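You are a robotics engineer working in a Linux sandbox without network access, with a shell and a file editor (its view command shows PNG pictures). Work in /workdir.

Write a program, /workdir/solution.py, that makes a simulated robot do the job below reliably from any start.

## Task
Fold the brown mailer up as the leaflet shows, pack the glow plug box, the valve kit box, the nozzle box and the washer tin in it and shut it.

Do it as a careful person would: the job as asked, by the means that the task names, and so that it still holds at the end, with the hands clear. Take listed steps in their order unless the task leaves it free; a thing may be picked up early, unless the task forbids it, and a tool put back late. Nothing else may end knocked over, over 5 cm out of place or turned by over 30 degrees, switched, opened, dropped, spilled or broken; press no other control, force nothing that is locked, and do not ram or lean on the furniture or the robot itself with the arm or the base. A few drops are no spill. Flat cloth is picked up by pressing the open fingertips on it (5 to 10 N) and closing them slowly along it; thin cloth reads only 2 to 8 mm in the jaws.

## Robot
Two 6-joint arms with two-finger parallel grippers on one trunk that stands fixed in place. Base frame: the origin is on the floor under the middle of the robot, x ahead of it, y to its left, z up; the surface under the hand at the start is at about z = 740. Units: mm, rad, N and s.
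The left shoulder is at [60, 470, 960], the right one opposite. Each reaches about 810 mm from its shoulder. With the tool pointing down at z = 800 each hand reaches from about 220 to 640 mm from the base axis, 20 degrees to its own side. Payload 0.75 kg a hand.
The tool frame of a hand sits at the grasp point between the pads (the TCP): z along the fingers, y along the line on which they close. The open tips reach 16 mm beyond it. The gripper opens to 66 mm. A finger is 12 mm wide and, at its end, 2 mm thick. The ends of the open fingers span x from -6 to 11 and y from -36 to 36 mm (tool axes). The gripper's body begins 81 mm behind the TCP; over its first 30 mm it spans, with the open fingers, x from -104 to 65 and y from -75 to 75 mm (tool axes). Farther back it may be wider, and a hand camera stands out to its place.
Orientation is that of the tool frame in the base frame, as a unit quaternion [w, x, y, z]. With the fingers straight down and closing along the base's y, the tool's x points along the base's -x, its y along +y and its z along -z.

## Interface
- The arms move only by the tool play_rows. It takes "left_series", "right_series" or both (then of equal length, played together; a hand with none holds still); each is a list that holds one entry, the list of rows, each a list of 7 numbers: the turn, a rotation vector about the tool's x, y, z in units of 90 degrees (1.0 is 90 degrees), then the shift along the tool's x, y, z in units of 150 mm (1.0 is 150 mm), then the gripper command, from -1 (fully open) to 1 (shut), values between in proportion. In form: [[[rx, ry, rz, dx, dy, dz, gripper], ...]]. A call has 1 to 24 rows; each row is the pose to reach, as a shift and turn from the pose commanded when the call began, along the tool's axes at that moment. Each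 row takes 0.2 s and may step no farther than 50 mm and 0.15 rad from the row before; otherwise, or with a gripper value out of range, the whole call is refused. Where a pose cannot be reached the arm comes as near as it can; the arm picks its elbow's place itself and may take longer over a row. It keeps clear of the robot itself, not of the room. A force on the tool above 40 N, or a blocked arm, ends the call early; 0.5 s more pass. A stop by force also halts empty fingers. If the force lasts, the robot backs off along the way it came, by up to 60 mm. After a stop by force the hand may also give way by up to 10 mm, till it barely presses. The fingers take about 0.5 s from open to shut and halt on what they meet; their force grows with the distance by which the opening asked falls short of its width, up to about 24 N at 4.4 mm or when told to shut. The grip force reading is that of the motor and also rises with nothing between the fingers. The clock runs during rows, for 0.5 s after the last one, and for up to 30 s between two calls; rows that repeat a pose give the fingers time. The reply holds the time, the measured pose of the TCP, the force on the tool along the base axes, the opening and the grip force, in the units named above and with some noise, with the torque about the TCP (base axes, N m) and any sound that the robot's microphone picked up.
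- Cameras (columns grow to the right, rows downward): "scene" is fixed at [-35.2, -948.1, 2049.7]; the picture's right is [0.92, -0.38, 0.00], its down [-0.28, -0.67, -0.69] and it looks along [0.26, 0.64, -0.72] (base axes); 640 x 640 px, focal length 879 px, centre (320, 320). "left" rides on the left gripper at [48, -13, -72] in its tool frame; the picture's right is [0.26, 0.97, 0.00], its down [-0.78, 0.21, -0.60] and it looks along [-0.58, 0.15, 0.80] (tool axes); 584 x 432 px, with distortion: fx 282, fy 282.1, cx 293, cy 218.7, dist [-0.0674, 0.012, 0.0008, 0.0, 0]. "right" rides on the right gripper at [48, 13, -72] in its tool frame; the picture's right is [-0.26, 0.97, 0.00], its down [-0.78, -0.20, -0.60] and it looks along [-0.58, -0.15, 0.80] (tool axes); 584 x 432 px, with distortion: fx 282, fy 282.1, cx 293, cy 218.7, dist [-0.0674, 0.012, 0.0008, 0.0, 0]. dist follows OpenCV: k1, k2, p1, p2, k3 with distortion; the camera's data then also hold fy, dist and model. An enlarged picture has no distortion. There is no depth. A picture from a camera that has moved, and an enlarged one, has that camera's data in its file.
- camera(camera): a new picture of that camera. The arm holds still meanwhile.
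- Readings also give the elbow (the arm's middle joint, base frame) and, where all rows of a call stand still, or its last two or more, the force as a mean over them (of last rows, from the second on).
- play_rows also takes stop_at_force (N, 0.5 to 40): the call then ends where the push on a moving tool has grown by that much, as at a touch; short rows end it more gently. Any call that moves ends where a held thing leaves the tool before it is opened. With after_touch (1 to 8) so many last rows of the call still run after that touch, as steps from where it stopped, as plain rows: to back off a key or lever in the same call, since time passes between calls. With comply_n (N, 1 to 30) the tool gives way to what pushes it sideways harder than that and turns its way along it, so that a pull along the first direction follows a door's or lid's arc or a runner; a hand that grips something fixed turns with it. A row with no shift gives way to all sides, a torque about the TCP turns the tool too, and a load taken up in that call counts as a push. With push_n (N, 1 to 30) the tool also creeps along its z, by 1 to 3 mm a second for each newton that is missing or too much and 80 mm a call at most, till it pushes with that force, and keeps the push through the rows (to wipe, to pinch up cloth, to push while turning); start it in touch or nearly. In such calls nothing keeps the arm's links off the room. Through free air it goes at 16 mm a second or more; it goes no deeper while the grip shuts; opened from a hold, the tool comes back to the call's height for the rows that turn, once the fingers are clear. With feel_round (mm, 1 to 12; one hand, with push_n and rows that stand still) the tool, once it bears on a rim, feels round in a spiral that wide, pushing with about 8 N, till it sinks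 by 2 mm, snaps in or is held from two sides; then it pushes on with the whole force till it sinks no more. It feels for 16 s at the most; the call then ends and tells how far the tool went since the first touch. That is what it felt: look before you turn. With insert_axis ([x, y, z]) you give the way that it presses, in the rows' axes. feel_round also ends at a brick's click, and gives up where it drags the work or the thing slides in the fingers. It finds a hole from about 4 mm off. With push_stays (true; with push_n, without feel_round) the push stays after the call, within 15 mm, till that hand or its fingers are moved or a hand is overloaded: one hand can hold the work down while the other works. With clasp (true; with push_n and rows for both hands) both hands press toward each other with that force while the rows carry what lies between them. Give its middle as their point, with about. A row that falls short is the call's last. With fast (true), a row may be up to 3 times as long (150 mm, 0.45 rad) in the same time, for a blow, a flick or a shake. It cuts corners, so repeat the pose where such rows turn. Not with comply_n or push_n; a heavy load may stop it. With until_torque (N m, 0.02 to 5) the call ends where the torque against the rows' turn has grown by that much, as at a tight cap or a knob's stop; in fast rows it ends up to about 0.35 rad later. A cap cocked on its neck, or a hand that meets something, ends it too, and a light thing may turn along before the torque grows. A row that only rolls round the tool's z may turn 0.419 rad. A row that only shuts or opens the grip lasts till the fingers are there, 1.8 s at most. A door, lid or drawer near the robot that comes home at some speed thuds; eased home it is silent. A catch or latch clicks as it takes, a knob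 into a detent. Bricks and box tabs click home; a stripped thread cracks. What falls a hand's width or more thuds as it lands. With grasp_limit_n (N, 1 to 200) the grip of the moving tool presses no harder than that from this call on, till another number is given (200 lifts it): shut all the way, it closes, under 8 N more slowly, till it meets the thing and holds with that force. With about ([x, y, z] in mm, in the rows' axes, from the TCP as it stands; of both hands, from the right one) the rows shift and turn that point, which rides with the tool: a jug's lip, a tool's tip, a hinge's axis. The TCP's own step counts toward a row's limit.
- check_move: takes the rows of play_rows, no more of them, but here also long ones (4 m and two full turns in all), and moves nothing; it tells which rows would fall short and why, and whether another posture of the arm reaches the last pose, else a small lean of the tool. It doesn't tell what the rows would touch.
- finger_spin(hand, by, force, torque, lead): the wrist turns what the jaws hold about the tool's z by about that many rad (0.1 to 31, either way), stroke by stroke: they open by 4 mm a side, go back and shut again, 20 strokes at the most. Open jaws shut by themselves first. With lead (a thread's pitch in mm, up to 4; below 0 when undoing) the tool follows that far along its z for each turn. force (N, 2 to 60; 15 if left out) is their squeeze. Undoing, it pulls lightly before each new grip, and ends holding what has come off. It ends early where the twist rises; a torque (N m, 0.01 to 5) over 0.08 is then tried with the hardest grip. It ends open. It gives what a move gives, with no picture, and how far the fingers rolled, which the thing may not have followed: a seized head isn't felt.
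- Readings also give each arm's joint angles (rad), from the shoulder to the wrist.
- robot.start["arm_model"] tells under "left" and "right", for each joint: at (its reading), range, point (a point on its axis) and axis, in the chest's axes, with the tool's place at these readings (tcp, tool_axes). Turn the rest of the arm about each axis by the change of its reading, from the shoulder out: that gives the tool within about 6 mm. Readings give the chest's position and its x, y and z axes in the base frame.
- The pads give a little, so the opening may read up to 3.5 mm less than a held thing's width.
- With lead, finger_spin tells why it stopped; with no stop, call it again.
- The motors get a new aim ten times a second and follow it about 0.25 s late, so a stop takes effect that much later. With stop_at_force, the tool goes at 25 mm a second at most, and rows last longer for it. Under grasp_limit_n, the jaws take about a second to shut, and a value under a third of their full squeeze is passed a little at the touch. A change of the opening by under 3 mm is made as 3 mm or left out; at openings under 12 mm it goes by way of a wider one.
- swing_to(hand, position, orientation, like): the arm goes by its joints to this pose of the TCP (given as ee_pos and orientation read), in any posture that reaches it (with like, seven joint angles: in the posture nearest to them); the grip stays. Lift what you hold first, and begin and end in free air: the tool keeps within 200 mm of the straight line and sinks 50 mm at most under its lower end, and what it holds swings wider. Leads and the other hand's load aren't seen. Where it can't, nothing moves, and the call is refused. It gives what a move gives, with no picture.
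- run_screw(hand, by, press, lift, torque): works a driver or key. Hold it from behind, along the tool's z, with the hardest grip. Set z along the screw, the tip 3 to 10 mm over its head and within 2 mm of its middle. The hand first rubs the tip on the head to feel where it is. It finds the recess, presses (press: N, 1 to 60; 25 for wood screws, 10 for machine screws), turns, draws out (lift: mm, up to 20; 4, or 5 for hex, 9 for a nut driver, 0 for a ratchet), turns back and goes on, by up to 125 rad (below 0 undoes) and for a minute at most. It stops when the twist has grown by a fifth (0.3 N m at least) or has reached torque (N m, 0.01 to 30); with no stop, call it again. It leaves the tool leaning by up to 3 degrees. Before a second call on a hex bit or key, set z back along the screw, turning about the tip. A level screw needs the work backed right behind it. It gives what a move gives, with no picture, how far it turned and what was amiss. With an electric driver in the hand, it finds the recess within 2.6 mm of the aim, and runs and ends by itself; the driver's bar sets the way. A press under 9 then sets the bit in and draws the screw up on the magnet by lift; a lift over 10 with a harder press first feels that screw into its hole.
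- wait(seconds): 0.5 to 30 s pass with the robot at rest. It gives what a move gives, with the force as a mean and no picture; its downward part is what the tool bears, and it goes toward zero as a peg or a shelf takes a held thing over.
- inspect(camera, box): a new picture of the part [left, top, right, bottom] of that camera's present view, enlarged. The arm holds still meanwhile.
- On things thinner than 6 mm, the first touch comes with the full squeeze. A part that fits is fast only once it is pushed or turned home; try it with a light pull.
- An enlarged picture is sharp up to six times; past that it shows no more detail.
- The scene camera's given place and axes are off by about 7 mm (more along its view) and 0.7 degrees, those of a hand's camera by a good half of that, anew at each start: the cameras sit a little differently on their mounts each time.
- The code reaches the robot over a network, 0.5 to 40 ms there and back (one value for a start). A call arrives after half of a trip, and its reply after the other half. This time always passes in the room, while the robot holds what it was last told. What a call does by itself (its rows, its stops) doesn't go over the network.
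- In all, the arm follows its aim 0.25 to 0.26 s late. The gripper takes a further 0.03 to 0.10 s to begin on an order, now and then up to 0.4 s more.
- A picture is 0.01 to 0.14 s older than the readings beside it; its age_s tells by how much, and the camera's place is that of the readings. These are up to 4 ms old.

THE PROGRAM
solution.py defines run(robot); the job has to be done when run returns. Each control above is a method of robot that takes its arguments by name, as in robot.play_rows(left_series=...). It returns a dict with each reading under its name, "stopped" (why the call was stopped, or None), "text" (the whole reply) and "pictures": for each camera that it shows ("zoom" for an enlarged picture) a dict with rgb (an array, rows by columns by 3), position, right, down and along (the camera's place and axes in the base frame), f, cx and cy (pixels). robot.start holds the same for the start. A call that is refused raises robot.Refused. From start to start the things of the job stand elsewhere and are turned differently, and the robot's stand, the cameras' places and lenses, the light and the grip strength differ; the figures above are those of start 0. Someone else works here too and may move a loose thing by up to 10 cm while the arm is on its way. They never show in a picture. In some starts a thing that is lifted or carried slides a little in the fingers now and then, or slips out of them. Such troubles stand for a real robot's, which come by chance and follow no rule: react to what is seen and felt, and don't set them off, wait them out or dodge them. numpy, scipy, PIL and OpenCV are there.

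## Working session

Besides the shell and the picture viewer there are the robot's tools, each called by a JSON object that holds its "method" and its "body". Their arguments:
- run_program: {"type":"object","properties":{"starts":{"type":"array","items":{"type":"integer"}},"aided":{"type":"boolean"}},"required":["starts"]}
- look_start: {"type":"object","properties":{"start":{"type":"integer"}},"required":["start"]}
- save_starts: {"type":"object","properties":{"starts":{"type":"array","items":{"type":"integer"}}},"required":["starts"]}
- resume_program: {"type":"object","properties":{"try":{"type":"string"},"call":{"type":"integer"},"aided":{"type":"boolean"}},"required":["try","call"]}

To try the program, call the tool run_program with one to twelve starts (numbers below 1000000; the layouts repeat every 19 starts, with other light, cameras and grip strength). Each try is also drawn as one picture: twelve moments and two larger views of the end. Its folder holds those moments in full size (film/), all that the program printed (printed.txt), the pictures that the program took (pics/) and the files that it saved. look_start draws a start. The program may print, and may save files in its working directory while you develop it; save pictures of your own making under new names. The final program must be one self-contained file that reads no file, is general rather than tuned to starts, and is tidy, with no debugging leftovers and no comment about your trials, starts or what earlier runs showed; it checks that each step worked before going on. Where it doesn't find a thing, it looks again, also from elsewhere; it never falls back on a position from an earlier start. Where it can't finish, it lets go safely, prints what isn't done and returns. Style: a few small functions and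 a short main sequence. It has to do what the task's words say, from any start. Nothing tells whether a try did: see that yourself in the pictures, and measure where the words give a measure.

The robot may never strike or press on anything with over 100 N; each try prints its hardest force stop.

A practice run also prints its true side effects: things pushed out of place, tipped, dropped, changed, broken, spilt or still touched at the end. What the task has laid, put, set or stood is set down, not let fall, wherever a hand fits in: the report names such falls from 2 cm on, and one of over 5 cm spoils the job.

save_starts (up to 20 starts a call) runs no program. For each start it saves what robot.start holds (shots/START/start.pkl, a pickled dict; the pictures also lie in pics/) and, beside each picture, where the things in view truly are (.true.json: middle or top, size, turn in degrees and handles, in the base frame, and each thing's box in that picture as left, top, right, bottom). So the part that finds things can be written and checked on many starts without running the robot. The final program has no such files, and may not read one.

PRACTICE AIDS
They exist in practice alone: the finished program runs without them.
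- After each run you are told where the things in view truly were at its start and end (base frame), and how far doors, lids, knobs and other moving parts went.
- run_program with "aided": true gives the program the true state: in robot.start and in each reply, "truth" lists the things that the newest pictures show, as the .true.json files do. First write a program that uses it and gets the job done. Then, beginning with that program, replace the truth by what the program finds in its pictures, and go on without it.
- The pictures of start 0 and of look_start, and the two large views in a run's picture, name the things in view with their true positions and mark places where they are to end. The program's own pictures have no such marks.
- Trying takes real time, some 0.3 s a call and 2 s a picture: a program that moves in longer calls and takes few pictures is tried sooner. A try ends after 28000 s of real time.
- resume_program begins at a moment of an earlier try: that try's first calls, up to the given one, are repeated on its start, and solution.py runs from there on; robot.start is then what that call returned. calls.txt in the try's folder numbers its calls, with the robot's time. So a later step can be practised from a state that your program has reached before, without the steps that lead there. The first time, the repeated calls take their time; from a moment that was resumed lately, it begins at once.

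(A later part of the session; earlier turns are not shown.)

```bash
cd /workdir/dev; cat fold.py sides.py
```

```text
def loose(job):
    angles = job.mailer.angles
    return [name for name in NAMES if angles["back" if name == "lid" else name] > 3 and name not in job.locked]


def refit(job, view, mailer, names=()):
    m, quality = fit(view, mailer.levelled(), dict.fromkeys([*names, *loose(job)], 6), (20, 12, 7, 4, 3, 2), (5, 5, 2, 0.008, 0.008, 0.02))
    log('look', round(quality, 2), view.matched[1].sum(), job.mailer.R.T @ (m.p - job.mailer.p), round(m.bearing - job.mailer.bearing, 1))
    overlay(view, m, '%03d' % job.robot.n)
    return m, quality


def look(job, arm):
    """Sets the mailer's place right by what the hand sees from where it is. Tells whether the mailer may still be there."""
    view = job.picture(arm)
    mailer, quality = refit(job, view, job.mailer)
    if quality > 0.45:
        job.mailer = mailer
    return quality > 0.25 or len(view.matched[0]) < 60 or FAKE(job)


def arrive(job, arm, q, laden=False):
    go(job, arm, q, laden)
    if job.real and not look(job, arm):
        raise Failed("the mailer is not where it was")


def vantage(job, arm, names, tried):
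    """Takes the hand to a new place from which its camera sees the mailer well, and the named panels best."""
    def worth(k):
        view.p, view.R = arm.eye(q[k])
        seen, clear = visible(view, job.mailer, among)
        uv = view.project(P)
        n = (view.project(P + cross(out, normal)) - uv)[:, ::-1] * (1, -1)
        J = ((view.project(nudged) - uv) * n).sum(2) * seen * (0.3 + clear) / (np.linalg.norm(n, axis=1) + 1e-6)
        doubt = np.diag(np.linalg.inv(J @ J.T / 16 + np.eye(len(J))))[:3 + len(names)]
        return -np.log(doubt + 0.015).sum() - cost[k]

    view, among = View(job.robot.start["pictures"][arm.name], arm.eye(arm.q)), slice(None, None, 3)
    view.hide_fingers(*arm.pose, 66)
    (P, out, normal), angles = (a[among] for a in job.mailer.rim(view.p)), job.mailer.angles
    nudged = np.array([job.mailer.bent({name: angles.get(name, 0) + 4}).rim(view.p)[0][among] for name in dict.fromkeys(["dx", "dy", "turn", *names, *loose(job)])])
    target = np.mean([P.mean(0)] + [job.mailer.frame(name)[0] for name in names], 0)
    p = job.station(arm, target, HANDS, 320)
    q, room = arm.solve(p, HANDS, arm.aim)
    cost = strain(q, room) + np.linalg.norm(q - arm.aim, axis=1) / 6 + crowding(job, arm, p, HANDS, 66, job.mailer, (), 30)
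    cost += 3 * (0.8 + HANDS[:, 2] @ arm.mount[1][:, 2]).clip(0)
    cost += sum((2 - np.linalg.norm(p + HANDS @ arm.mount[0] - eye, axis=1) / 90).clip(0, 1) * 3 for eye in tried)
    usable = np.flatnonzero(cost < cost.min() + 1)
    go(job, arm, q[max(usable[::len(usable) // 60 + 1], key=worth)])


def study(job, views, names):
    """The mailer as the last of some pictures shows it, and how well it fits; the named creases may be far from what was thought."""
    mailer, quality = refit(job, views[-1], job.mailer, names)
    if quality < 0.75:
        rough = overlap(views, job.mailer.levelled(), {"dx": 40, "dy": 40, "turn": 12, **dict.fromkeys(names, 35 / max(1, len(names)) ** 0.3)})
        return max((mailer, quality), refit(job, views[-1], rough, names), key=lambda found: found[1])
    return mailer, quality


def survey(job, *names):
    """Finds the mailer's place anew from good viewpoints, and measures the named creases."""
    views, unclear = [], names
    for k in range(5):
        vantage(job, job.arm, unclear, [view.p for view in views])
        views.append(job.picture(job.arm))
        mailer, quality = study(job, views[-2:], unclear)
        for name in unclear: log('gauge', name, round(mailer.angles[name]), round(mailer.doubts[name], 1), T(job, name)[name])
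        if quality > 0.6 - 0.04 * k:
            job.mailer, unclear = mailer, [name for name in unclear if mailer.doubts[name] > 2 + k]
            if not unclear:
                return
    raise Failed("the mailer could not be made out")


def lever(job, name, spots):
    """With one fingertip pressed down behind the crease and the other at the panel's edge, the hand rolls and raises the panel."""
    def pose(place, roll, gap=66, up=0, press=0, squeeze=0, out=0):
        (spot, spin, pitch), (p, R) = place, job.mailer.bent({name: 0}).frame(name)
        axes = Ry(-roll) @ Rx(pitch) @ Rz(spin) @ DOWN
        tip = vec(out - back, spot, 1.5 + up + abs(pitch) / 12) + gap / 2 * np.sign(axes[0, 1]) * axes[:, 1] * (1, -1, 1)
        return p + R @ (tip + fix), R @ axes, gap - squeeze, -press * UP

    def build(most, *place):
        return ([pose(place, 0, up=60)] + [pose(place, roll, gap, 4 * (roll < 0)) for roll in (-7, most / 2, most)],
                [job.mailer.bent({name: start + most * k / 2}) for k in (0, 0, 1, 2)])

    def tips():
        (p, R), (crease, axes) = arm.pose, job.mailer.bent({name: 0}).frame(name)
        return sorted(((p + s * arm.opening / 2 * R[:, 1] - crease) @ axes for s in (1, -1)), key=lambda tip: tip[0])

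    def touch(roll, up, out):
        job.move(arm, (None, None, None, np.zeros(3)), *[pose(place, roll, 66, up + z, press, out=out) for z, press in ((5, 0), (0, 0), (0, 9))], step=4, rest=1)
        return tips()

    arm, start, fix, level = job.arm, job.mailer.angles[name], np.zeros(3), 0.5
    span = width(name) * np.cos(np.radians(start)) + start / 40
    back = min(12, 62 - span - start / 12)
    gap = back + span
    unbacked = {spot: 3 * (job.bench.support(pose((spot, 90, 0), 0, out=40)[0]) < 15) for spot in spots}
    options = [((50 - most + abs(skew) + abs(pitch) / 2) / 10 + unbacked[spot], most, spot, spin + skew, pitch)
               for most, spot, spin, skew, pitch in product((50, 44, 38), spots, (90, -90), (0, -10, 10), (0, -8, 8, -16, 16))]
    (most, *place), like = choose(job, arm, build, options, [name])
    arrive(job, arm, arm.solve(*pose(place, -2, up=25 + start)[:2], like)[0])
    job.move(arm, pose(place, 0, up=10, out=6))
    table = touch(-7, 5, 6)[1][2] if start < 4 else None
    for _ in range(3):
        miss = touch(5, 0, 0)[0][0] + back
        if abs(miss) < 1.3 + start / 20:
            break
        fix[0] -= miss
    job.move(arm, pose(place, 3, press=24), pose(place, level, press=24), step=4, rest=1)
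    for _ in range(3 * (start < 4)):
        height = tips()[1][2] - table; log('lifter', np.array([miss, level, height]))
        if 0.2 < height < 1.3:
            break
        level = np.clip(level + 0.75 - height, -2, 4)
        job.move(arm, pose(place, level, press=24), rest=1)
    job.move(arm, pose(place, level, gap, 0, 24, 7), step=2, rest=3, grasp_limit_n=8); dbg(job, 'shut')
    job.move(arm, *[pose(place, roll, gap, 0, 24, 7) for roll in np.linspace(0, most, 13)[1:]], step=8, rest=2); dbg(job, 'peak')
    job.move(arm, pose(place, most / 2, gap, 0, 12), pose(place, most / 2, press=6), rest=1, step=10, grasp_limit_n=200)
    job.move(arm, pose(place, most / 4), pose(place, 0, up=8), pose(place, 0, up=62))
    return min(start + 18, 36)


def bear(job, arm, spot, gap, force, stances, touched=(), states=({},)):
    """Presses both fingertips on a spot of the mailer and slides it through some states. Stances are (cost, lean, its bearing)."""
    def pose(state, lean, toward, spin, up=0, press=0):
        m = job.mailer.bent(state)
        return m.at(*spot) + (up + 5 * np.sin(np.radians(lean))) * UP, m.R @ hand(lean, toward, toward + spin), gap, -press * UP

    def build(*stance):
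        return [pose(s, *stance, up) for s, up in zip(ends, (70, 0, 0, 70))], [job.mailer.bent(s) for s in ends]

    ends = states[:1] * 2 + states[1:][-1:] * 2
    stance, like = choose(job, arm, build, [(*stance, spin) for stance in stances for spin in (0, 180)], touched)
    arrive(job, arm, like)
    job.move(arm, pose({}, *stance, 55), pose({}, *stance, 6), step=20)
    job.move(arm, pose({}, *stance), pose({}, *stance, 0, force), step=4, rest=2)
    if states[1:]:
        job.move(arm, *[pose(s, *stance, 0, force) for s in states], step=10, rest=1)
        job.mailer = job.mailer.bent(states[-1])


def let_go(job, arm):
    p, R = arm.chain(arm.aim)[:2]
    job.move(arm, (p, R, None, np.zeros(3)), (p + 3 * UP,), (p + 10 * UP,), (p + 90 * UP,))


def withdraw(job, arm, distance):
    """Draws the hand back along its fingers, or as nearly so as the arm can."""
    p, R = arm.chain(arm.aim)[:2]
    for way in (-R[:, 2], (UP - R[:, 2]) / 1.7, UP):
        with suppress(Failed):
            return job.move(arm, (p - 15 * R[:, 2],), (p + distance * way,))


def steps(course, size):
    """Crease angles along a course, which gives a list of angles for each crease, at most size degrees apart."""
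    keys = np.array(list(course.values()), float).T
    rows = [keys[:1]] + [np.linspace(a, b, int(np.abs(b - a).max() / size) + 2)[1:] for a, b in zip(keys, keys[1:])]
    return [dict(zip(course, row)) for row in np.vstack(rows)]


def twist(job, name, grips, course, touched=()):
    """Grips a panel by its faces and takes the creases along a course. Grips are (cost, u, v, slant in the panel's plane)."""
    def pose(angles, u, v, slant, flip, gap=0, out=0):
        p, R = first.bent(angles).frame(name)
        axes = R @ Rz(slant) @ Ry(-90) @ Rz(90 * flip)
        return p + R @ vec(u, v, 0) - out * axes[:, 2], axes, gap

    def astride(out, u, v, *rest):
        R, (p, axes) = pose(states[0], u, v, *rest)[1], first.frame(name)
        spread = (width(name) - u) * axes[:, 0] @ R[:, 1]
        p, gap = p + axes @ vec(u, v, 0) + R @ vec(0, spread / 2, out * (u - width(name) - 25)), abs(spread) + 26
        return p + max(0, TABLE + 1 - placed(jaws(gap), p, R)[:, 2].min()) * UP, R, gap

    def build(*grip):
        return [astride(1.3, *grip), astride(0, *grip)] + [pose(s, *grip) for s in states], [first.bent(s) for s in [{}, {}] + states]

    arm, first, states = job.arm, job.mailer, steps(course, 28)
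    grip, like = choose(job, arm, build, [(*g, flip) for g in grips for flip in (1, -1)], [name, *touched])
    arrive(job, arm, like)
    first = job.mailer
    job.move(arm, astride(1, *grip), astride(0, *grip), step=12)
    job.move(arm, pose(states[0], *grip, 16), step=5, rest=1)
    job.move(arm, pose(states[0], *grip), rest=3, grasp_limit_n=200); log('gripped', arm.opening)
    fine = steps({k: v[:-1] for k, v in course.items()}, 6)
    for k in range(0, len(fine), 8):
        if arm.opening < 0.8:
            raise Failed(f"the {name} panel is not in the grip")
        job.move(arm, *[pose(s, *grip) for s in fine[k:k + 8]], step=10)
        job.mailer = first.bent(fine[k:k + 4][-1])
    job.move(arm, (), rest=5)
    job.move(arm, *[pose(s, *grip) for s in steps({k: v[-2:] for k, v in course.items()}, 9)], pose(states[-1], *grip, 30), rest=2)
    job.mailer = first.bent(states[-1])
    withdraw(job, arm, 100 - grip[0])


def against(mailer, name, u, v, R):
    """Where the shut fingers touch a panel's outer face u from its crease, or else its far edge, and how steeply they meet that edge."""
    (p, axes), far = mailer.frame(name), width(name)
    x, y, z = np.moveaxis(axes.T @ R, -1, 0)
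    ahead = cross(vec(0, 1, 0), z) / (np.hypot(z[..., :1], z[..., 2:]) + 1e-6)
    half = lambda way, k: abs((x * way).sum(-1, keepdims=True)) * (5 + 0.3 * k) + abs((y * way).sum(-1, keepdims=True)) * (2.4 + 0.4 * k)
    tip, flank = (half(ahead, k) * ahead - k * z for k in (0, far - u))
    steep = np.arctan2((flank - tip)[..., 2:], (flank - tip)[..., :1]).clip(0)
    local = np.where(steep > 0, vec(far, 0, 0) - flank * (1, 0, 1), (u - tip) * (1, 0, 0) - half(UP, 0) * UP)
    return p + (local + vec(0, v, -1.5)) @ axes.T, steep[..., 0]


def sweep(job, name, spots, course, release, touched=(), dwell=3):
    """Pushes a panel's outer face along a course with the shut fingers, and eases it back to the share release of the way.

    Spots are (cost, u, v); like the creases' angles, u and v may be lists of values along the way."""
    def state(f, spot):
        now = lambda values: np.interp(f, np.linspace(0, 1, np.size(values)), np.ravel(values))
        return job.mailer.bent({k: now(v) for k, v in course.items()}), name, *map(now, spot)

    def stage(m, *spot, out=0):
        p, steep = against(m, *spot, HANDS)
        return p - out * HANDS[..., 2], steep + 8 * (steep - 1.25).clip(0) + (0.5 - off_fingers(p, HANDS, 0, cloud(m, [name, *touched]))).clip(0) / 2, min(out, 66), m

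    def route(own, *spot):
        cost, hands, like = thread(job, arm, [stage(*state(0, spot), out=70)] + [stage(*state(f, spot)) for f in keys], [name, *touched])
        return own + cost, spot, Slerp(keys, Rotation.from_matrix(hands[1:])), like

    def pose(f, off=0, out=0):
        R, (m, *rest) = hands(f).as_matrix(), state(f, spot)
        return against(m, *rest, R)[0] - off * m.frame(name)[1][:, 2] * (1, 1, 0) - out * R[:, 2], R, 0, -m.angles.get("press", 0) * UP

    arm, span = job.arm, sum(np.abs(np.diff(v)).sum() for v in course.values())
    keys, fine = (np.linspace(0, 1, int(span / size) + 2) for size in (16, 6))
    cost, spot, hands, like = min((route(*s) for s in spots), key=lambda r: r[0])
    job.costs.append(cost)
    if cost > 4:
        raise Failed(f"the {arm.name} hand has no way to fold the {name}")
    arrive(job, arm, like)
    job.move(arm, (None, None, 0), (), (), pose(0, 4, 20), pose(0, 4), step=14)
    for part in np.array_split(fine, PARTS[0]):
        job.move(arm, *map(pose, part), step=15); dbg(job, 'sweep')
        if 'parts' in DEBUG: show(job, ''); cam(job)
    job.wait(dwell); dbg(job, 'peak')
    job.move(arm, *map(pose, fine[fine > release][::-2]), pose(release, 4), step=20)
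    withdraw(job, arm, 70)


def roll_over(job, side):
    """One finger bends the inner wall over the ears while the other backs the outer wall, till the two walls are pinched together."""
    def state(row):
        return job.mailer.bent(dict(zip(names, row)))

    def pose(row, v, pitch, flip, out=0):
        (p, R), (foot, wall) = state(row).frame(names[2]), state(row).frame(names[0])
        axes = job.mailer.R @ Rz(90 if side == "L" else -90) @ Ry(row[4]) @ Rx(pitch)
        across = axes[:, 0]
        tip = p + R @ vec(row[3], v, -1.5 + 2.4 * min(0, R[:, 2] @ across))
        gap = min(66, ((tip - foot) @ wall[:, 2] + 1.5) / max(0.01, -wall[:, 2] @ across) + row[5])
        return tip + across * gap / 2 + out * axes[:, 2], axes @ Rz(90 * flip) @ DOWN, gap

    def build(*option):
        return [pose(course[0], *option, 50)] + [pose(row, *option) for row in course], [job.mailer, *map(state, course)]

    arm, names = job.arm, [part + side for part in ("outer", "top", "inner")]
    outer, top, inner = (job.mailer.angles[name] for name in names)
    course = np.array([(outer - 6, top, inner, 36, 50, 12), (outer + 5, 62, 40, 36, 50, 9), (outer + 15, 62, 40, 36, 42, 0), (89, 62, 40, 38, 22, 0),
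                       (90, 80, 52, 38, 4, 0), (90, 88, 62, 38, -4, 0), (90, 85, 80, 36, -4, 0), (90, 78, 99, 35, 0, 0)])
    option, like = choose(job, arm, build, [(abs(v) / 60 + abs(pitch) / 40, v, pitch, flip) for v, pitch, flip in
                                            product(range(-30, 31, 15), range(-30, 31, 6), (1, -1))], names + ["front ear" + side, "back ear" + side])
    arrive(job, arm, like)
    job.move(arm, pose(course[0], *option), step=15)
    fine = np.vstack([np.linspace(a, b, 5)[1:] for a, b in zip(course, course[1:])])
    for part in np.array_split(fine, PARTS[0]):
        job.move(arm, *[pose(row, *option) for row in part], step=10)
        if 'parts' in DEBUG: show(job, '')
    job.heard = ""
    for _ in range(3):
        job.move(arm, *[(*pose(course[-1] + vec(0, 0, 0, 0, roll, 0), *option)[:2], 0, -force * UP) for roll, force in ((0, 0), (14, 5), (0, 10), (-10, 10), (0, 10))], step=5)
        show(job, 'pinch')
        if "click" in job.heard:
            break
    job.move(arm, (None, None, 0, 0 * UP))
    job.move(arm, (None, None, 40), rest=2)
    job.move(arm, (*pose(course[-1], *option, 80)[:2], 66))


def until(job, name, least, action, *arguments):
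    """Repeats an action, which tells the angle it should leave, till the camera shows a crease bent far enough."""
    for k in range(5):
        if job.mailer.angles[name] >= least - 1.5 * k:
            return
        job.mailer.angles[name] = action(job, name, *arguments)
        if job.real:
            survey(job, name)
    raise Failed(f"the {name} panel does not stay folded")


def hold(job, side):
    """The right hand keeps the mailer from sliding, by a side that is finished or still flat."""
    s = 1 if side == "L" else -1
    if job.held != side:
        stand_back(job)
        if "outer" + side in job.locked:
            stances = [(abs(lean - 62) / 15 + abs(skew) / 15, lean, 90 * s + skew) for lean in (62, 55, 48) for skew in (0, -8, 8)]
            bear(job, job.right, (-14, 82 * s, 61), 48, 22, stances, job.locked)
        else:
            stances = [(abs(lean - 42) / 50 + abs(skew) / 100, lean, 90 * s + skew) for lean in (52, 42, 30, 15) for skew in range(-45, 46, 15)]
            bear(job, job.right, (0, 187 * s, 3), 66, 27, stances)
        job.held = side


def lift_back(job, name):
    """Raises the back wall, and the lid with it, by its ear."""
    until(job, "back earL", 31, lever, (7,))
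    hold(job, "R")
    grips = [(abs(slant + 37) / 30, 18, v, slant) for slant in range(-55, -19, 5) for v in (0, -6)]
    ways = [("back earL", grips, {name: (job.mailer.angles[name], 25, 50, 70, 95, 46), "back earL": ear}, [name, "wingL"])
            for ear in ((56, 56, 50, 40, 30, 30), (46, 45, 36, 26, 15, 15))]
    twist(job, *min(ways, key=lambda way: rehearse(job, job.mailer, twist, *way)))
    return 45


def fold_wall(job, name):
    start = job.mailer.angles[name]
    if name == "back":
        sweep(job, "lid", [(v / 100 - 0.2, (30, 30, 22, -10), (v, 20)) for v in (20, 70)], {name: (start - 11, 152)}, 0.15, ["wingL", "back", "flap"], 25)
    else:
        sweep(job, name, [(0, 44, 68), (0.3, 44, 45)], {name: (start * 0.9, 150)}, 0.35 * (start < 60), dwell=12)
    return 84


def lift_front(job):
    until(job, "front", 32, lever, (-40, 40))


def raise_front(job):
    hold(job, "R")
    until(job, "front", 82, fold_wall)


def raise_back(job):
    until(job, "back", 38, lift_back)
    until(job, "innerL", 29, lever, (0, -4, 4))
    hold(job, "R")
    until(job, "back", 81, fold_wall)


def fold_ear(job, name, v):
    sweep(job, name, [(0, (41, 38), v)], {name: (job.mailer.angles[name] - 14, 160)}, 0.5 * (job.mailer.angles[name] < 20))
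    return 88


def fold_side(job, side):
    s, names, ears = 1 if side == "L" else -1, [part + side for part in ("outer", "top", "inner")], ["back ear" + side, "front ear" + side]
    course = lambda *rows: dict(zip(names, zip(*rows)))
    grips = lambda u, best: [(abs(slant - best) / 50 + abs(v - best) / 100, u, s * v, s * slant) for slant in range(-16, 41, 8) for v in (8, 20, 32)]
    hold(job, "R" if side == "L" else "L")
    if job.mailer.angles[names[0]] < 25:
        until(job, names[2], 29, lever, (0, -4, 4))
        for ear, v in zip(ears, (16, -16)):
            until(job, ear, 80, fold_ear, s * v)
        twist(job, names[2], grips(37, 8), course((2, 6, 62), (45, 6, 50), (92, 3, 28), (46, 2, 36)))
    if job.mailer.angles[names[1]] < 25:
        twist(job, names[2], grips(-11, 32), course((62, 0, 3), (42, 60, 0), (34, 94, 0), (64, 58, 0), (48, 48, 10)), names + ears + ["front", "back"])
        job.mailer.angles.update(zip(names, (45, 44, 21)))
    if not job.locked:
        sweep(job, "front", [(0, 44, 50), (0, 44, -40)], {"front": (68, 100)}, 0, ears, 1)
        sweep(job, "flap", [(0, 20, 20)], {"back": (70, 98)}, 0.2, ["lid"], 1)
        job.mailer.angles.update(front=84, back=84)
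    roll_over(job, side)
    if "click" not in job.heard:
        job.mailer.angles.update(zip(names, (55, 48, 52)))
        raise Failed("the side wall's tabs did not click home")
    job.locked += names + ears + ["front", "back"] * bool(job.locked)
    job.mailer.angles.update(dict.fromkeys(job.locked, 90))
```

```bash
cd /workdir/dev; cat see.py items.py
```

```text
def panels():
    """The blank's panels: parent, a point on the crease, the way from the crease to the far edge, and the outline."""
    def both(half):
        return half + [(x, -y) for x, y in half[::-1]]

    found = {"base": (None, (0, 0), (1, 0), both([(-54, 93), (54, 93)])),
             "front": ("base", (-54, 0), (-1, 0), both([(-112, 11), (-112, 91), (-54, 91)])),
             "back": ("base", (54, 0), (1, 0), both([(54, 91), (112, 91)])),
             "lid": ("back", (112, 0), (1, 0), both([(112, 83), (217, 83)])),
             "flap": ("lid", (217, 0), (1, 0), both([(217, 78), (250, 78), (263, 73), (268.5, 60)]))}
    ear = [(57, 90), (57, 141.5), (94, 141.5), (108, 116), (109.5, 90)]
    for s, side in ((1, "L"), (-1, "R")):
        for name, parent, x, y, outline in (
                ("front ear", "front", -83, 90, [(-x, y) for x, y in ear]), ("back ear", "back", 83, 90, ear),
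                ("wing", "lid", 175, 82, [(113, 82), (121, 101), (132, 113), (145, 124), (158, 132), (193, 132), (209.5, 82)]),
                ("outer", "base", 0, 93, [(-55.5, 93), (-55.5, 151), (55.5, 151), (55.5, 93)]),
                ("top", "outer" + side, 0, 151, [(-55.5, 151), (-52, 158), (52, 158), (55.5, 151)]),
                ("inner", "top" + side, 0, 158, [(-51.5, 158), (-49, 216.5), (49, 216.5), (51.5, 158)])):
            found[name + side] = (parent, (x, s * y), (0, s), [(x, s * y) for x, y in outline])
    return {name: (parent, vec(*at, 1.5), vec(*way, 0), cv2.convexHull(np.array(outline, "f4"))[:, 0].astype(float))
            for name, (parent, at, way, outline) in found.items()}


def rims(step=4):
    """Points along every panel's outline, with the outward direction and the panel's number."""
    rows = []
    for k, (_, _, _, outline) in enumerate(PANELS.values()):
        for a, b in zip(outline, np.roll(outline, -1, 0)):
            length = np.linalg.norm(b - a)
            t, n = (b - a) / length, max(1, int((length - 3) / step))
            rows += [(*(a + t * (1.5 + f * (length - 3))), 1.5, t[1], -t[0], 0, k) for f in (np.arange(n) + 0.5) / n]
    rows = np.array(rows)
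    x, y = np.abs(rows[:, :2]).T
    rows = rows[~((rows[:, 0] < -111) & (y < 13) | (y > 216) & (x > 15) & (x < 41))]
    return rows[:, :3], rows[:, 3:6], rows[:, 6].astype(int)


PANELS = panels()
NAMES = list(PANELS)
RIM, RIM_OUT, RIM_PANEL = rims()


def width(name):
    """How far a panel reaches from its crease."""
    _, at, way, outline = PANELS[name]
    return ((outline - at[:2]) @ way[:2]).max()


class Mailer:
    """The place and axes of the mailer's base and the angle of each crease."""

    def __init__(self, p, R, angles=None):
        self.p, self.R, self.angles = p, R, dict(angles or dict.fromkeys(NAMES, 0.0))

    @property
    def bearing(self):
        return np.degrees(np.arctan2(self.R[1, 0], self.R[0, 0]))

    def at(self, x, y, z=0.0):
        return self.p + self.R @ vec(x, y, z)

    def levelled(self):
        return Mailer(vec(*self.p[:2], TABLE), Rz(self.bearing), self.angles)

    def bent(self, changes):
        """The mailer with other angles at some creases, and shifted or turned by the changes dx, dy and turn."""
        angles = {**self.angles, **changes}
        return Mailer(self.p + vec(angles.pop("dx", 0), angles.pop("dy", 0), 0), Rz(angles.pop("turn", 0)) @ self.R, angles)

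    def frames(self):
        """For each panel the turn and shift that take it from the flat blank into the room."""
        found = {"base": (self.R, self.at(0, 0))}
        folds = turn([cross(way, UP) * np.radians(self.angles[name]) for name, (_, _, way, _) in PANELS.items()])
        for E, (name, (parent, crease, _, _)) in zip(folds[1:], list(PANELS.items())[1:]):
            R, t = found[parent]
            found[name] = (R @ E, t + R @ (crease - E @ crease))
        return np.array([f[0] for f in found.values()]), np.array([f[1] for f in found.values()])

    def frame(self, name):
        """A panel's point on its crease and its axes: away from the crease, along it, and out of the inner face."""
        parent, at, way, _ = PANELS[name]
        R, t = (a[NAMES.index(name)] for a in self.frames())
        return R @ at + t, R @ np.c_[way, cross(UP, way), UP]

    def rim(self, eye):
        """The outline points on the faces turned to the eye, their outward directions and the faces' normals."""
        R, t = (a[RIM_PANEL] for a in self.frames())
        P, normal = np.einsum("nij,nj->ni", R, RIM) + t, R[:, :, 2]
        normal = normal * np.sign(((eye - P) * normal).sum(1))[:, None]
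        return P + 1.5 * normal, np.einsum("nij,nj->ni", R, RIM_OUT), normal

    def meets(self, eye, P):
        """How far along the lines of sight through P the first panel lies (1 is at P)."""
        first = np.full(len(P), np.inf)
        for R, t, (_, _, _, outline) in zip(*self.frames(), PANELS.values()):
            e, d = (eye - t) @ R, (P - eye) @ R
            f = (1.5 + 1.5 * np.sign(e[2]) - e[2]) / (d[:, 2] + 1e-9)
            hit, side = (e + f[:, None] * d)[:, None, :2] - outline, np.roll(outline, -1, 0) - outline
            inside = (side[:, 0] * hit[..., 1] - side[:, 1] * hit[..., 0] > 0).all(1) & (f > 0)
            first = np.where(inside, np.minimum(first, f), first)
        return first


class View:
    """A picture and the place it was taken from."""

    def __init__(self, picture, pose=None):
        self.picture = picture
        axes = Rotation.from_matrix(np.c_[picture["right"], picture["down"], picture["along"]]).as_matrix()
        self.p, self.R = pose or (vec(*picture["position"]), axes)
        self.rgb = cv2.GaussianBlur(picture["rgb"].astype("f4"), (0, 0), 0.7) + 8
        self.red = np.clip(np.log(self.rgb[..., 0] / self.rgb[..., 1]), -0.2, 0.25)
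        glare = np.clip((self.rgb[..., 0] - 245) / 12, 0, 1) * np.clip((255 - self.rgb[..., 2]) / 25, 0, 1)
        self.red = np.where(glare > 0, np.maximum(self.red, 0.2 * glare), self.red).astype("f4")
        self.free = np.ones(self.red.shape, "f4")

    def project(self, P, pose=None):
        p, R = pose or (self.p, self.R)
        c, C = self.picture, (P - p) @ R
        x, y = C[..., 0] / np.maximum(C[..., 2], 1), C[..., 1] / np.maximum(C[..., 2], 1)
        k1, k2, p1, p2, k3 = c.get("dist", np.zeros(5))
        r = np.minimum(x * x + y * y, 3)
        f = 1 + r * (k1 + r * (k2 + r * k3))
        x, y = x * f + 2 * p1 * x * y + p2 * (r + 2 * x * x), y * f + p1 * (r + 2 * y * y) + 2 * p2 * x * y
        return np.stack([c["cx"] + c["f"] * x - 0.5, c["cy"] + c.get("fy", c["f"]) * y - 0.5], -1)

    def hide_fingers(self, p, R, opening):
        for s in (1, -1):
            corners = p + (FINGER * vec(1, s, 1) + vec(0, s * opening / 2, 0)) @ R.T
            hull = cv2.convexHull(self.project(corners).clip(-3000, 3000).astype("i4"))
            cv2.fillConvexPoly(self.free, hull, 0)
        self.free = cv2.erode(self.free, np.ones((17, 17)))

    def chart(self, middle, half, cell, z=TABLE):
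        """The pixels that show a square of the level plane z; rows run along x and columns along y."""
        g = np.arange(-half, half, cell)
        return self.project(np.stack(np.broadcast_arrays(middle[0] + g[:, None], middle[1] + g, z), -1))


def sample(image, uv):
    uv = np.asarray(uv, "f4").reshape(len(uv), -1, 2)
    return cv2.remap(image, uv[..., 0], uv[..., 1], cv2.INTER_LINEAR)


def largest(mask):
    labels = ndimage.label(mask)[0]
    return labels == 1 + np.bincount(labels.ravel(), minlength=2)[1:].argmax()


def visible(view, mailer, among=slice(None)):
    """Which outline points can be seen, and which of them stand against something else than card."""
    P, out, normal = (a[among] for a in mailer.rim(view.p))
    ray = (P - view.p) / np.linalg.norm(P - view.p, axis=1)[:, None]
    slant = -(ray * normal).sum(1)
    seen = (sample(view.free, view.project(P))[:, 0] > 0.99) & (mailer.meets(view.p, P) > 0.985) & (slant > 0.15)
    behind = mailer.meets(view.p, P + out * (4 / np.maximum(slant, 0.4))[:, None])
    return seen & (behind > 1.04), np.isinf(behind)


def edges(view, mailer, reach):
    """Searches across the outline for the picture's edge: its pixels, their normals and how clear it is."""
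    seen, clear = visible(view, mailer)
    index = np.flatnonzero(seen & (clear | (reach <= 4)))
    P, out, normal = (a[index] for a in mailer.rim(view.p))
    if len(index) < 5:
        return index, P[:, :2], P[:, :2], np.zeros(len(index))
    uv = view.project(P)
    t = view.project(P + cross(out, normal)) - uv
    n = t[:, ::-1] * (1, -1) / np.linalg.norm(t, axis=1)[:, None]
    n *= np.sign((n * (view.project(P + out) - uv)).sum(1))[:, None]
    s = np.arange(-reach - 3.5, reach + 3.6, 0.5)
    line = uv[:, None] + s[:, None] * n[:, None]
    rgb, red, free, s = sample(view.rgb, line), sample(view.red, line), sample(view.free, line), s[7:-7]
    a, b = rgb[:, 5:-9], rgb[:, 9:-5]
    step = np.linalg.norm(a - b, axis=2) / (np.linalg.norm(rgb[:, 2:-12] + rgb[:, 12:-2], axis=2) + 100) * 2
    gate = np.where(clear[index, None], np.clip((red[:, :-14] - red[:, 14:]) / 0.2, 0, 1), 0.6)
    score = step * gate * free[:, :-14] * free[:, 14:] * (1 - 0.3 * (s / reach) ** 2)
    i, k = np.arange(len(index)), score.argmax(1).clip(1, len(s) - 2)
    bend = np.minimum(step[i, k - 1] - 2 * step[i, k] + step[i, k + 1], -1e-6)
    shift = s[k] + np.clip(0.25 * (step[i, k - 1] - step[i, k + 1]) / bend, -0.3, 0.3)
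    return index, uv + shift[:, None] * n, n, np.clip(score[i, k] / 0.06 - 0.6, 0, 1)


def settle(misses, x, weight, noise):
    """A robust Gauss-Newton step on parameters of unit spread; gives them, the misses that remain and the spread that does."""
    e = misses(x)
    J = np.stack([(misses(x + d) - e) / 1e-3 for d in np.eye(len(x)) * 1e-3], 1)
    for _ in range(4):
        w = weight / (1 + (e / noise) ** 2) ** 2 / (2 * noise) ** 2
        doubt = np.linalg.inv(J.T @ (J * w[:, None]) + np.eye(len(x)))
        d = -doubt @ (J.T @ (w * e) + x)
        x, e = x + d, e + J @ d
    return x, e, np.sqrt(np.diag(doubt))


def fit(view, first, doubts, reaches, spread):
    """Moves the mailer and the creases named in doubts (degrees) till the outline lies on the picture's edges."""
    spread = np.r_[spread, list(doubts.values())]
    x = np.zeros(len(spread))

    def model(x):
        x = x * spread
        angles = {**first.angles, **{name: first.angles[name] + d for name, d in zip(doubts, x[6:])}}
        return Mailer(first.p + x[:3], turn(x[3:6]) @ first.R, angles)

    for reach in reaches:
        index, uv, n, weight = edges(view, model(x), reach)
        x, e, doubt = settle(lambda x: ((view.project(model(x).rim(view.p)[0][index]) - uv) * n).sum(1), x, weight, max(reach / 4, 0.6))
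    view.matched = (index, (weight > 0.3) & (np.abs(e) < 1.5))
    mailer = model(x)
    mailer.doubts = dict(zip(doubts, (doubt * spread)[6:]))
    return mailer, view.matched[1].sum() / max(len(index), 30)


def fit_lens(arm, pictures):
    """Finds how the camera truly sits on the hand from the outline of the open fingers."""
    view = View({**pictures[0], "rgb": np.max([p["rgb"] for p in pictures], 0)})
    lines = (((-5, 0, 0), (10, 0, 0), 0.15, 0.85), ((5, 2.4, 0), (0.21, 0.4, -1), 2, 30), ((-5, 0, 0), (-0.35, 0.09, -1), 2, 30))
    P, along = np.array([[(vec(*p) + vec(0, arm.opening / 2, 0) + k * vec(*d)) * (1, s, 1), vec(*d) * (1, s, 1)]
                         for s in (1, -1) for p, d, a, b in lines for k in np.linspace(a, b, 9)]).transpose(1, 0, 2)
    lens, found = lambda x: (arm.mount[0] + arm.mount[1] @ x[:3] * 4, turn(x[3:] * 0.005) @ arm.mount[1]), []
    for x in vec(*product((0, -1.5, 1.5), (0, -1.5, 1.5), (0, -2, 2), [0], [0], [0])):
        for reach in (25, 15, 8, 4, 3, 2):
            uv = view.project(P, lens(x))
            n = (view.project(P + along / 10, lens(x)) - uv)[:, ::-1] * (1, -1)
            n *= (np.sign((n * (uv - uv.reshape(2, -1, 2).mean(1).repeat(27, 0))).sum(1)) / np.linalg.norm(n, axis=1))[:, None]
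            s = np.arange(-reach - 1, reach + 1.1, 0.25)
            light = sample(view.rgb, uv[:, None] + s[:, None] * n[:, None]).max(2)
            rise = light[:, 8:] - light[:, :-8]
            uv = uv + s[4:-4][rise.argmax(1), None] * n
            x, e, _ = settle(lambda x: ((view.project(P, lens(x)) - uv) * n).sum(1), x, rise.max(1) > 15, max(reach / 4, 0.4))
        found.append(((1 / (1 + e * e)).mean(), lens(x)))
    share, arm.lens = max(found + [(0.6, arm.lens)], key=lambda f: f[0]); LAST[:] = [share]


def search(view, mailer, middle, half, turns):
    """Where the mailer's flat parts match the red-to-green steps of the table's plane best."""
    uv = view.chart(middle, half + 300, 4, TABLE + 3)
    chart, known = sample(view.red, uv), sample(view.free, uv)
    chart = cv2.GaussianBlur((np.where(np.abs(chart) > 0.249, 0.1, chart) * known).astype("f4"), (0, 0), 1.2)
    level, sky, best = Mailer(np.zeros(3), np.eye(3), mailer.angles), vec(0, 0, 1e5), (-np.inf,)
    P, out, _ = level.rim(sky)
    lone = np.isinf(level.meets(sky, P + 7 * out)) & (P[:, 2] < 6)
    for angle in turns:
        pattern = np.zeros((151, 151), "f4")
        for sign in (1, -1):
            np.add.at(pattern, tuple(np.round(((P - sign * 7 * out)[lone] @ Rz(angle).T)[:, :2] / 4 + 75).astype(int).T), sign)
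        match = cv2.matchTemplate(chart, pattern, cv2.TM_CCORR)
        i, j = np.unravel_index(match.argmax(), match.shape)
        best = max(best, (match[i, j], middle[0] - half + 4 * i, middle[1] - half + 4 * j, angle))
    return Mailer(vec(*best[1:3], TABLE), Rz(best[3]), mailer.angles)


def overlap(views, first, doubts):
    """Changes what is named in doubts till the mailer covers the most card, and the least else, in the pictures."""
    def model(x):
        return first.bent({name: np.clip(first.angles[name] + d, 0, 125) if name in NAMES else d for name, d in zip(doubts, x * spread)})

    def worth(x):
        corners, total = [np.insert(panel[3], 2, 1.5, 1) @ R.T + t for panel, R, t in zip(PANELS.values(), *model(x).frames())], 0
        for view, card in zip(views, cards):
            mask = np.zeros(card.shape, "u1")
            for part in np.split(view.project(np.vstack(corners)), np.cumsum([len(c) for c in corners[:-1]])):
                cv2.fillConvexPoly(mask, ((part - 1) * 16 / 3).clip(-1e5, 1e5).astype("i4"), 1, shift=4)
            total += (card * mask).sum()
        return total - 25 * x @ x

    cards = [cv2.resize(((view.red - 0.08) / 0.05).clip(-1, 1) * view.free, None, fx=1 / 3, fy=1 / 3, interpolation=cv2.INTER_AREA) for view in views]
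    spread, chance = vec(*doubts.values()), np.random.default_rng(0)
    x, scatter = np.zeros(len(doubts)), np.eye(len(doubts))
    for _ in range(16):
        best = np.array(sorted(chance.multivariate_normal(x, scatter, 70), key=worth)[-10:])
        x, scatter = best.mean(0), 0.45 * scatter + 0.055 * (best - x).T @ (best - x)
    return model(x)


class Thing:
    """A thing to pack: its size and hue, where it enters the box and ends (x, y), its turn there and the hand's roll."""

    def __init__(self, name, size, hue, entry, end, turned, roll):
        self.name, self.size, self.hue, self.round = name, vec(*size), hue, size[0] == size[1]
        self.entry, self.end, self.turned, self.roll, self.spins = entry, end, turned, roll, range(0, 360, 20 if self.round else 180)
        self.p, self.bearing, self.checked = None, 0.0, False

    def rim(self, bearing):
        """Points round its outline, from its middle."""
        ring = WAYS if self.round else vec((1, 1), (1, -1), (-1, 1), (-1, -1))
        return ring * self.size[:2] / 2 @ Rz(bearing)[:2, :2].T


WAYS = np.array([Rz(a)[:2, 0] for a in range(0, 360, 10)])
PITCHES = range(-48, 49, 12)
THINGS = (("glow plug box", (104, 22, 20), (195, 255), (12, 0), (12, 0), 90, -24),
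          ("washer tin", (43, 43, 18), (-25, 16), (-22, -4), (4, -4), 0, 0),
          ("nozzle box", (58, 26, 20), (36, 72), (-13, -52), (-3, -49), 0, -10),
          ("valve kit box", (62, 36, 18), (85, 175), (-13, 48), (-4, 45), 0, 10))


def match(thing, hull, eye):
    """Lays a thing's silhouette on an outline in the plane of its top: the miss, its middle and its bearing."""
    rims = np.array([thing.rim(bearing) for bearing in range(0, 180, 180 if thing.round else 2)])
    middles, reach = np.tile(hull.mean(0), (len(rims), 1)), (hull @ WAYS.T).max(0)
    for _ in range(3):
        top = rims + middles[:, None]
        foot = eye[:2] + (top - eye[:2]) * eye[2] / (eye[2] + thing.size[2])
        miss = reach - (np.hstack([top, foot]) @ WAYS.T).max(1)
        middles = middles + 2 * miss @ WAYS / len(WAYS)
    miss = miss.std(1) + np.abs(miss.mean(1) + 1) / 3
    return miss.min(), *middles[miss.argmin()], 2.0 * miss.argmin()


def spot(view, thing, near, half, floor=BOARD):
    """Finds a thing by its colour and outline round a place, on the board or else lower down, and notes where it is."""
    uv, found = view.chart(near, half, 1, floor + thing.size[2]), [(2.5,)]
    hue, colour, light = cv2.cvtColor(sample(view.rgb - 8, uv), cv2.COLOR_RGB2HSV).transpose(2, 0, 1)
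    fitting = ((hue - thing.hue[0]) % 360 < np.ptp(thing.hue)) & (light > 25) & (sample(view.free, uv) > 0.5)
    glare = (colour < 0.13) & (light > 200)
    for least, more in product(np.arange(0.13, 0.75, 0.08), (False, glare)):
        mask = cv2.morphologyEx((fitting & (colour > least) | more).astype("u1"), cv2.MORPH_CLOSE, np.ones((7, 7)))
        for contour in cv2.findContours(mask, cv2.RETR_LIST, cv2.CHAIN_APPROX_SIMPLE)[0]:
            hull = cv2.convexHull(contour)
            if cv2.contourArea(contour, True) < 0 and 0.55 < cv2.contourArea(hull) / thing.size[:2].prod() < 2.8:
                found.append(match(thing, hull[:, 0, ::-1] + vec(*near[:2]) - half, view.p - (floor + thing.size[2]) * UP))
    miss, *place = min(found); LAST[:] = sorted(round(float(f[0]), 1) for f in found)[:3]
    if place:
        thing.p, thing.bearing = vec(*place[:2], floor + thing.size[2] / 2), place[2]
        around = sample(view.red, view.project(thing.p + np.c_[WAYS * (thing.size[:2] / 2 + 14), WAYS[:, 0] * 0] @ Rz(thing.bearing).T))
        if floor == BOARD and (around < 0).mean() > 0.6:
            return spot(view, thing, thing.p, 110, TABLE)
    return bool(place)
```

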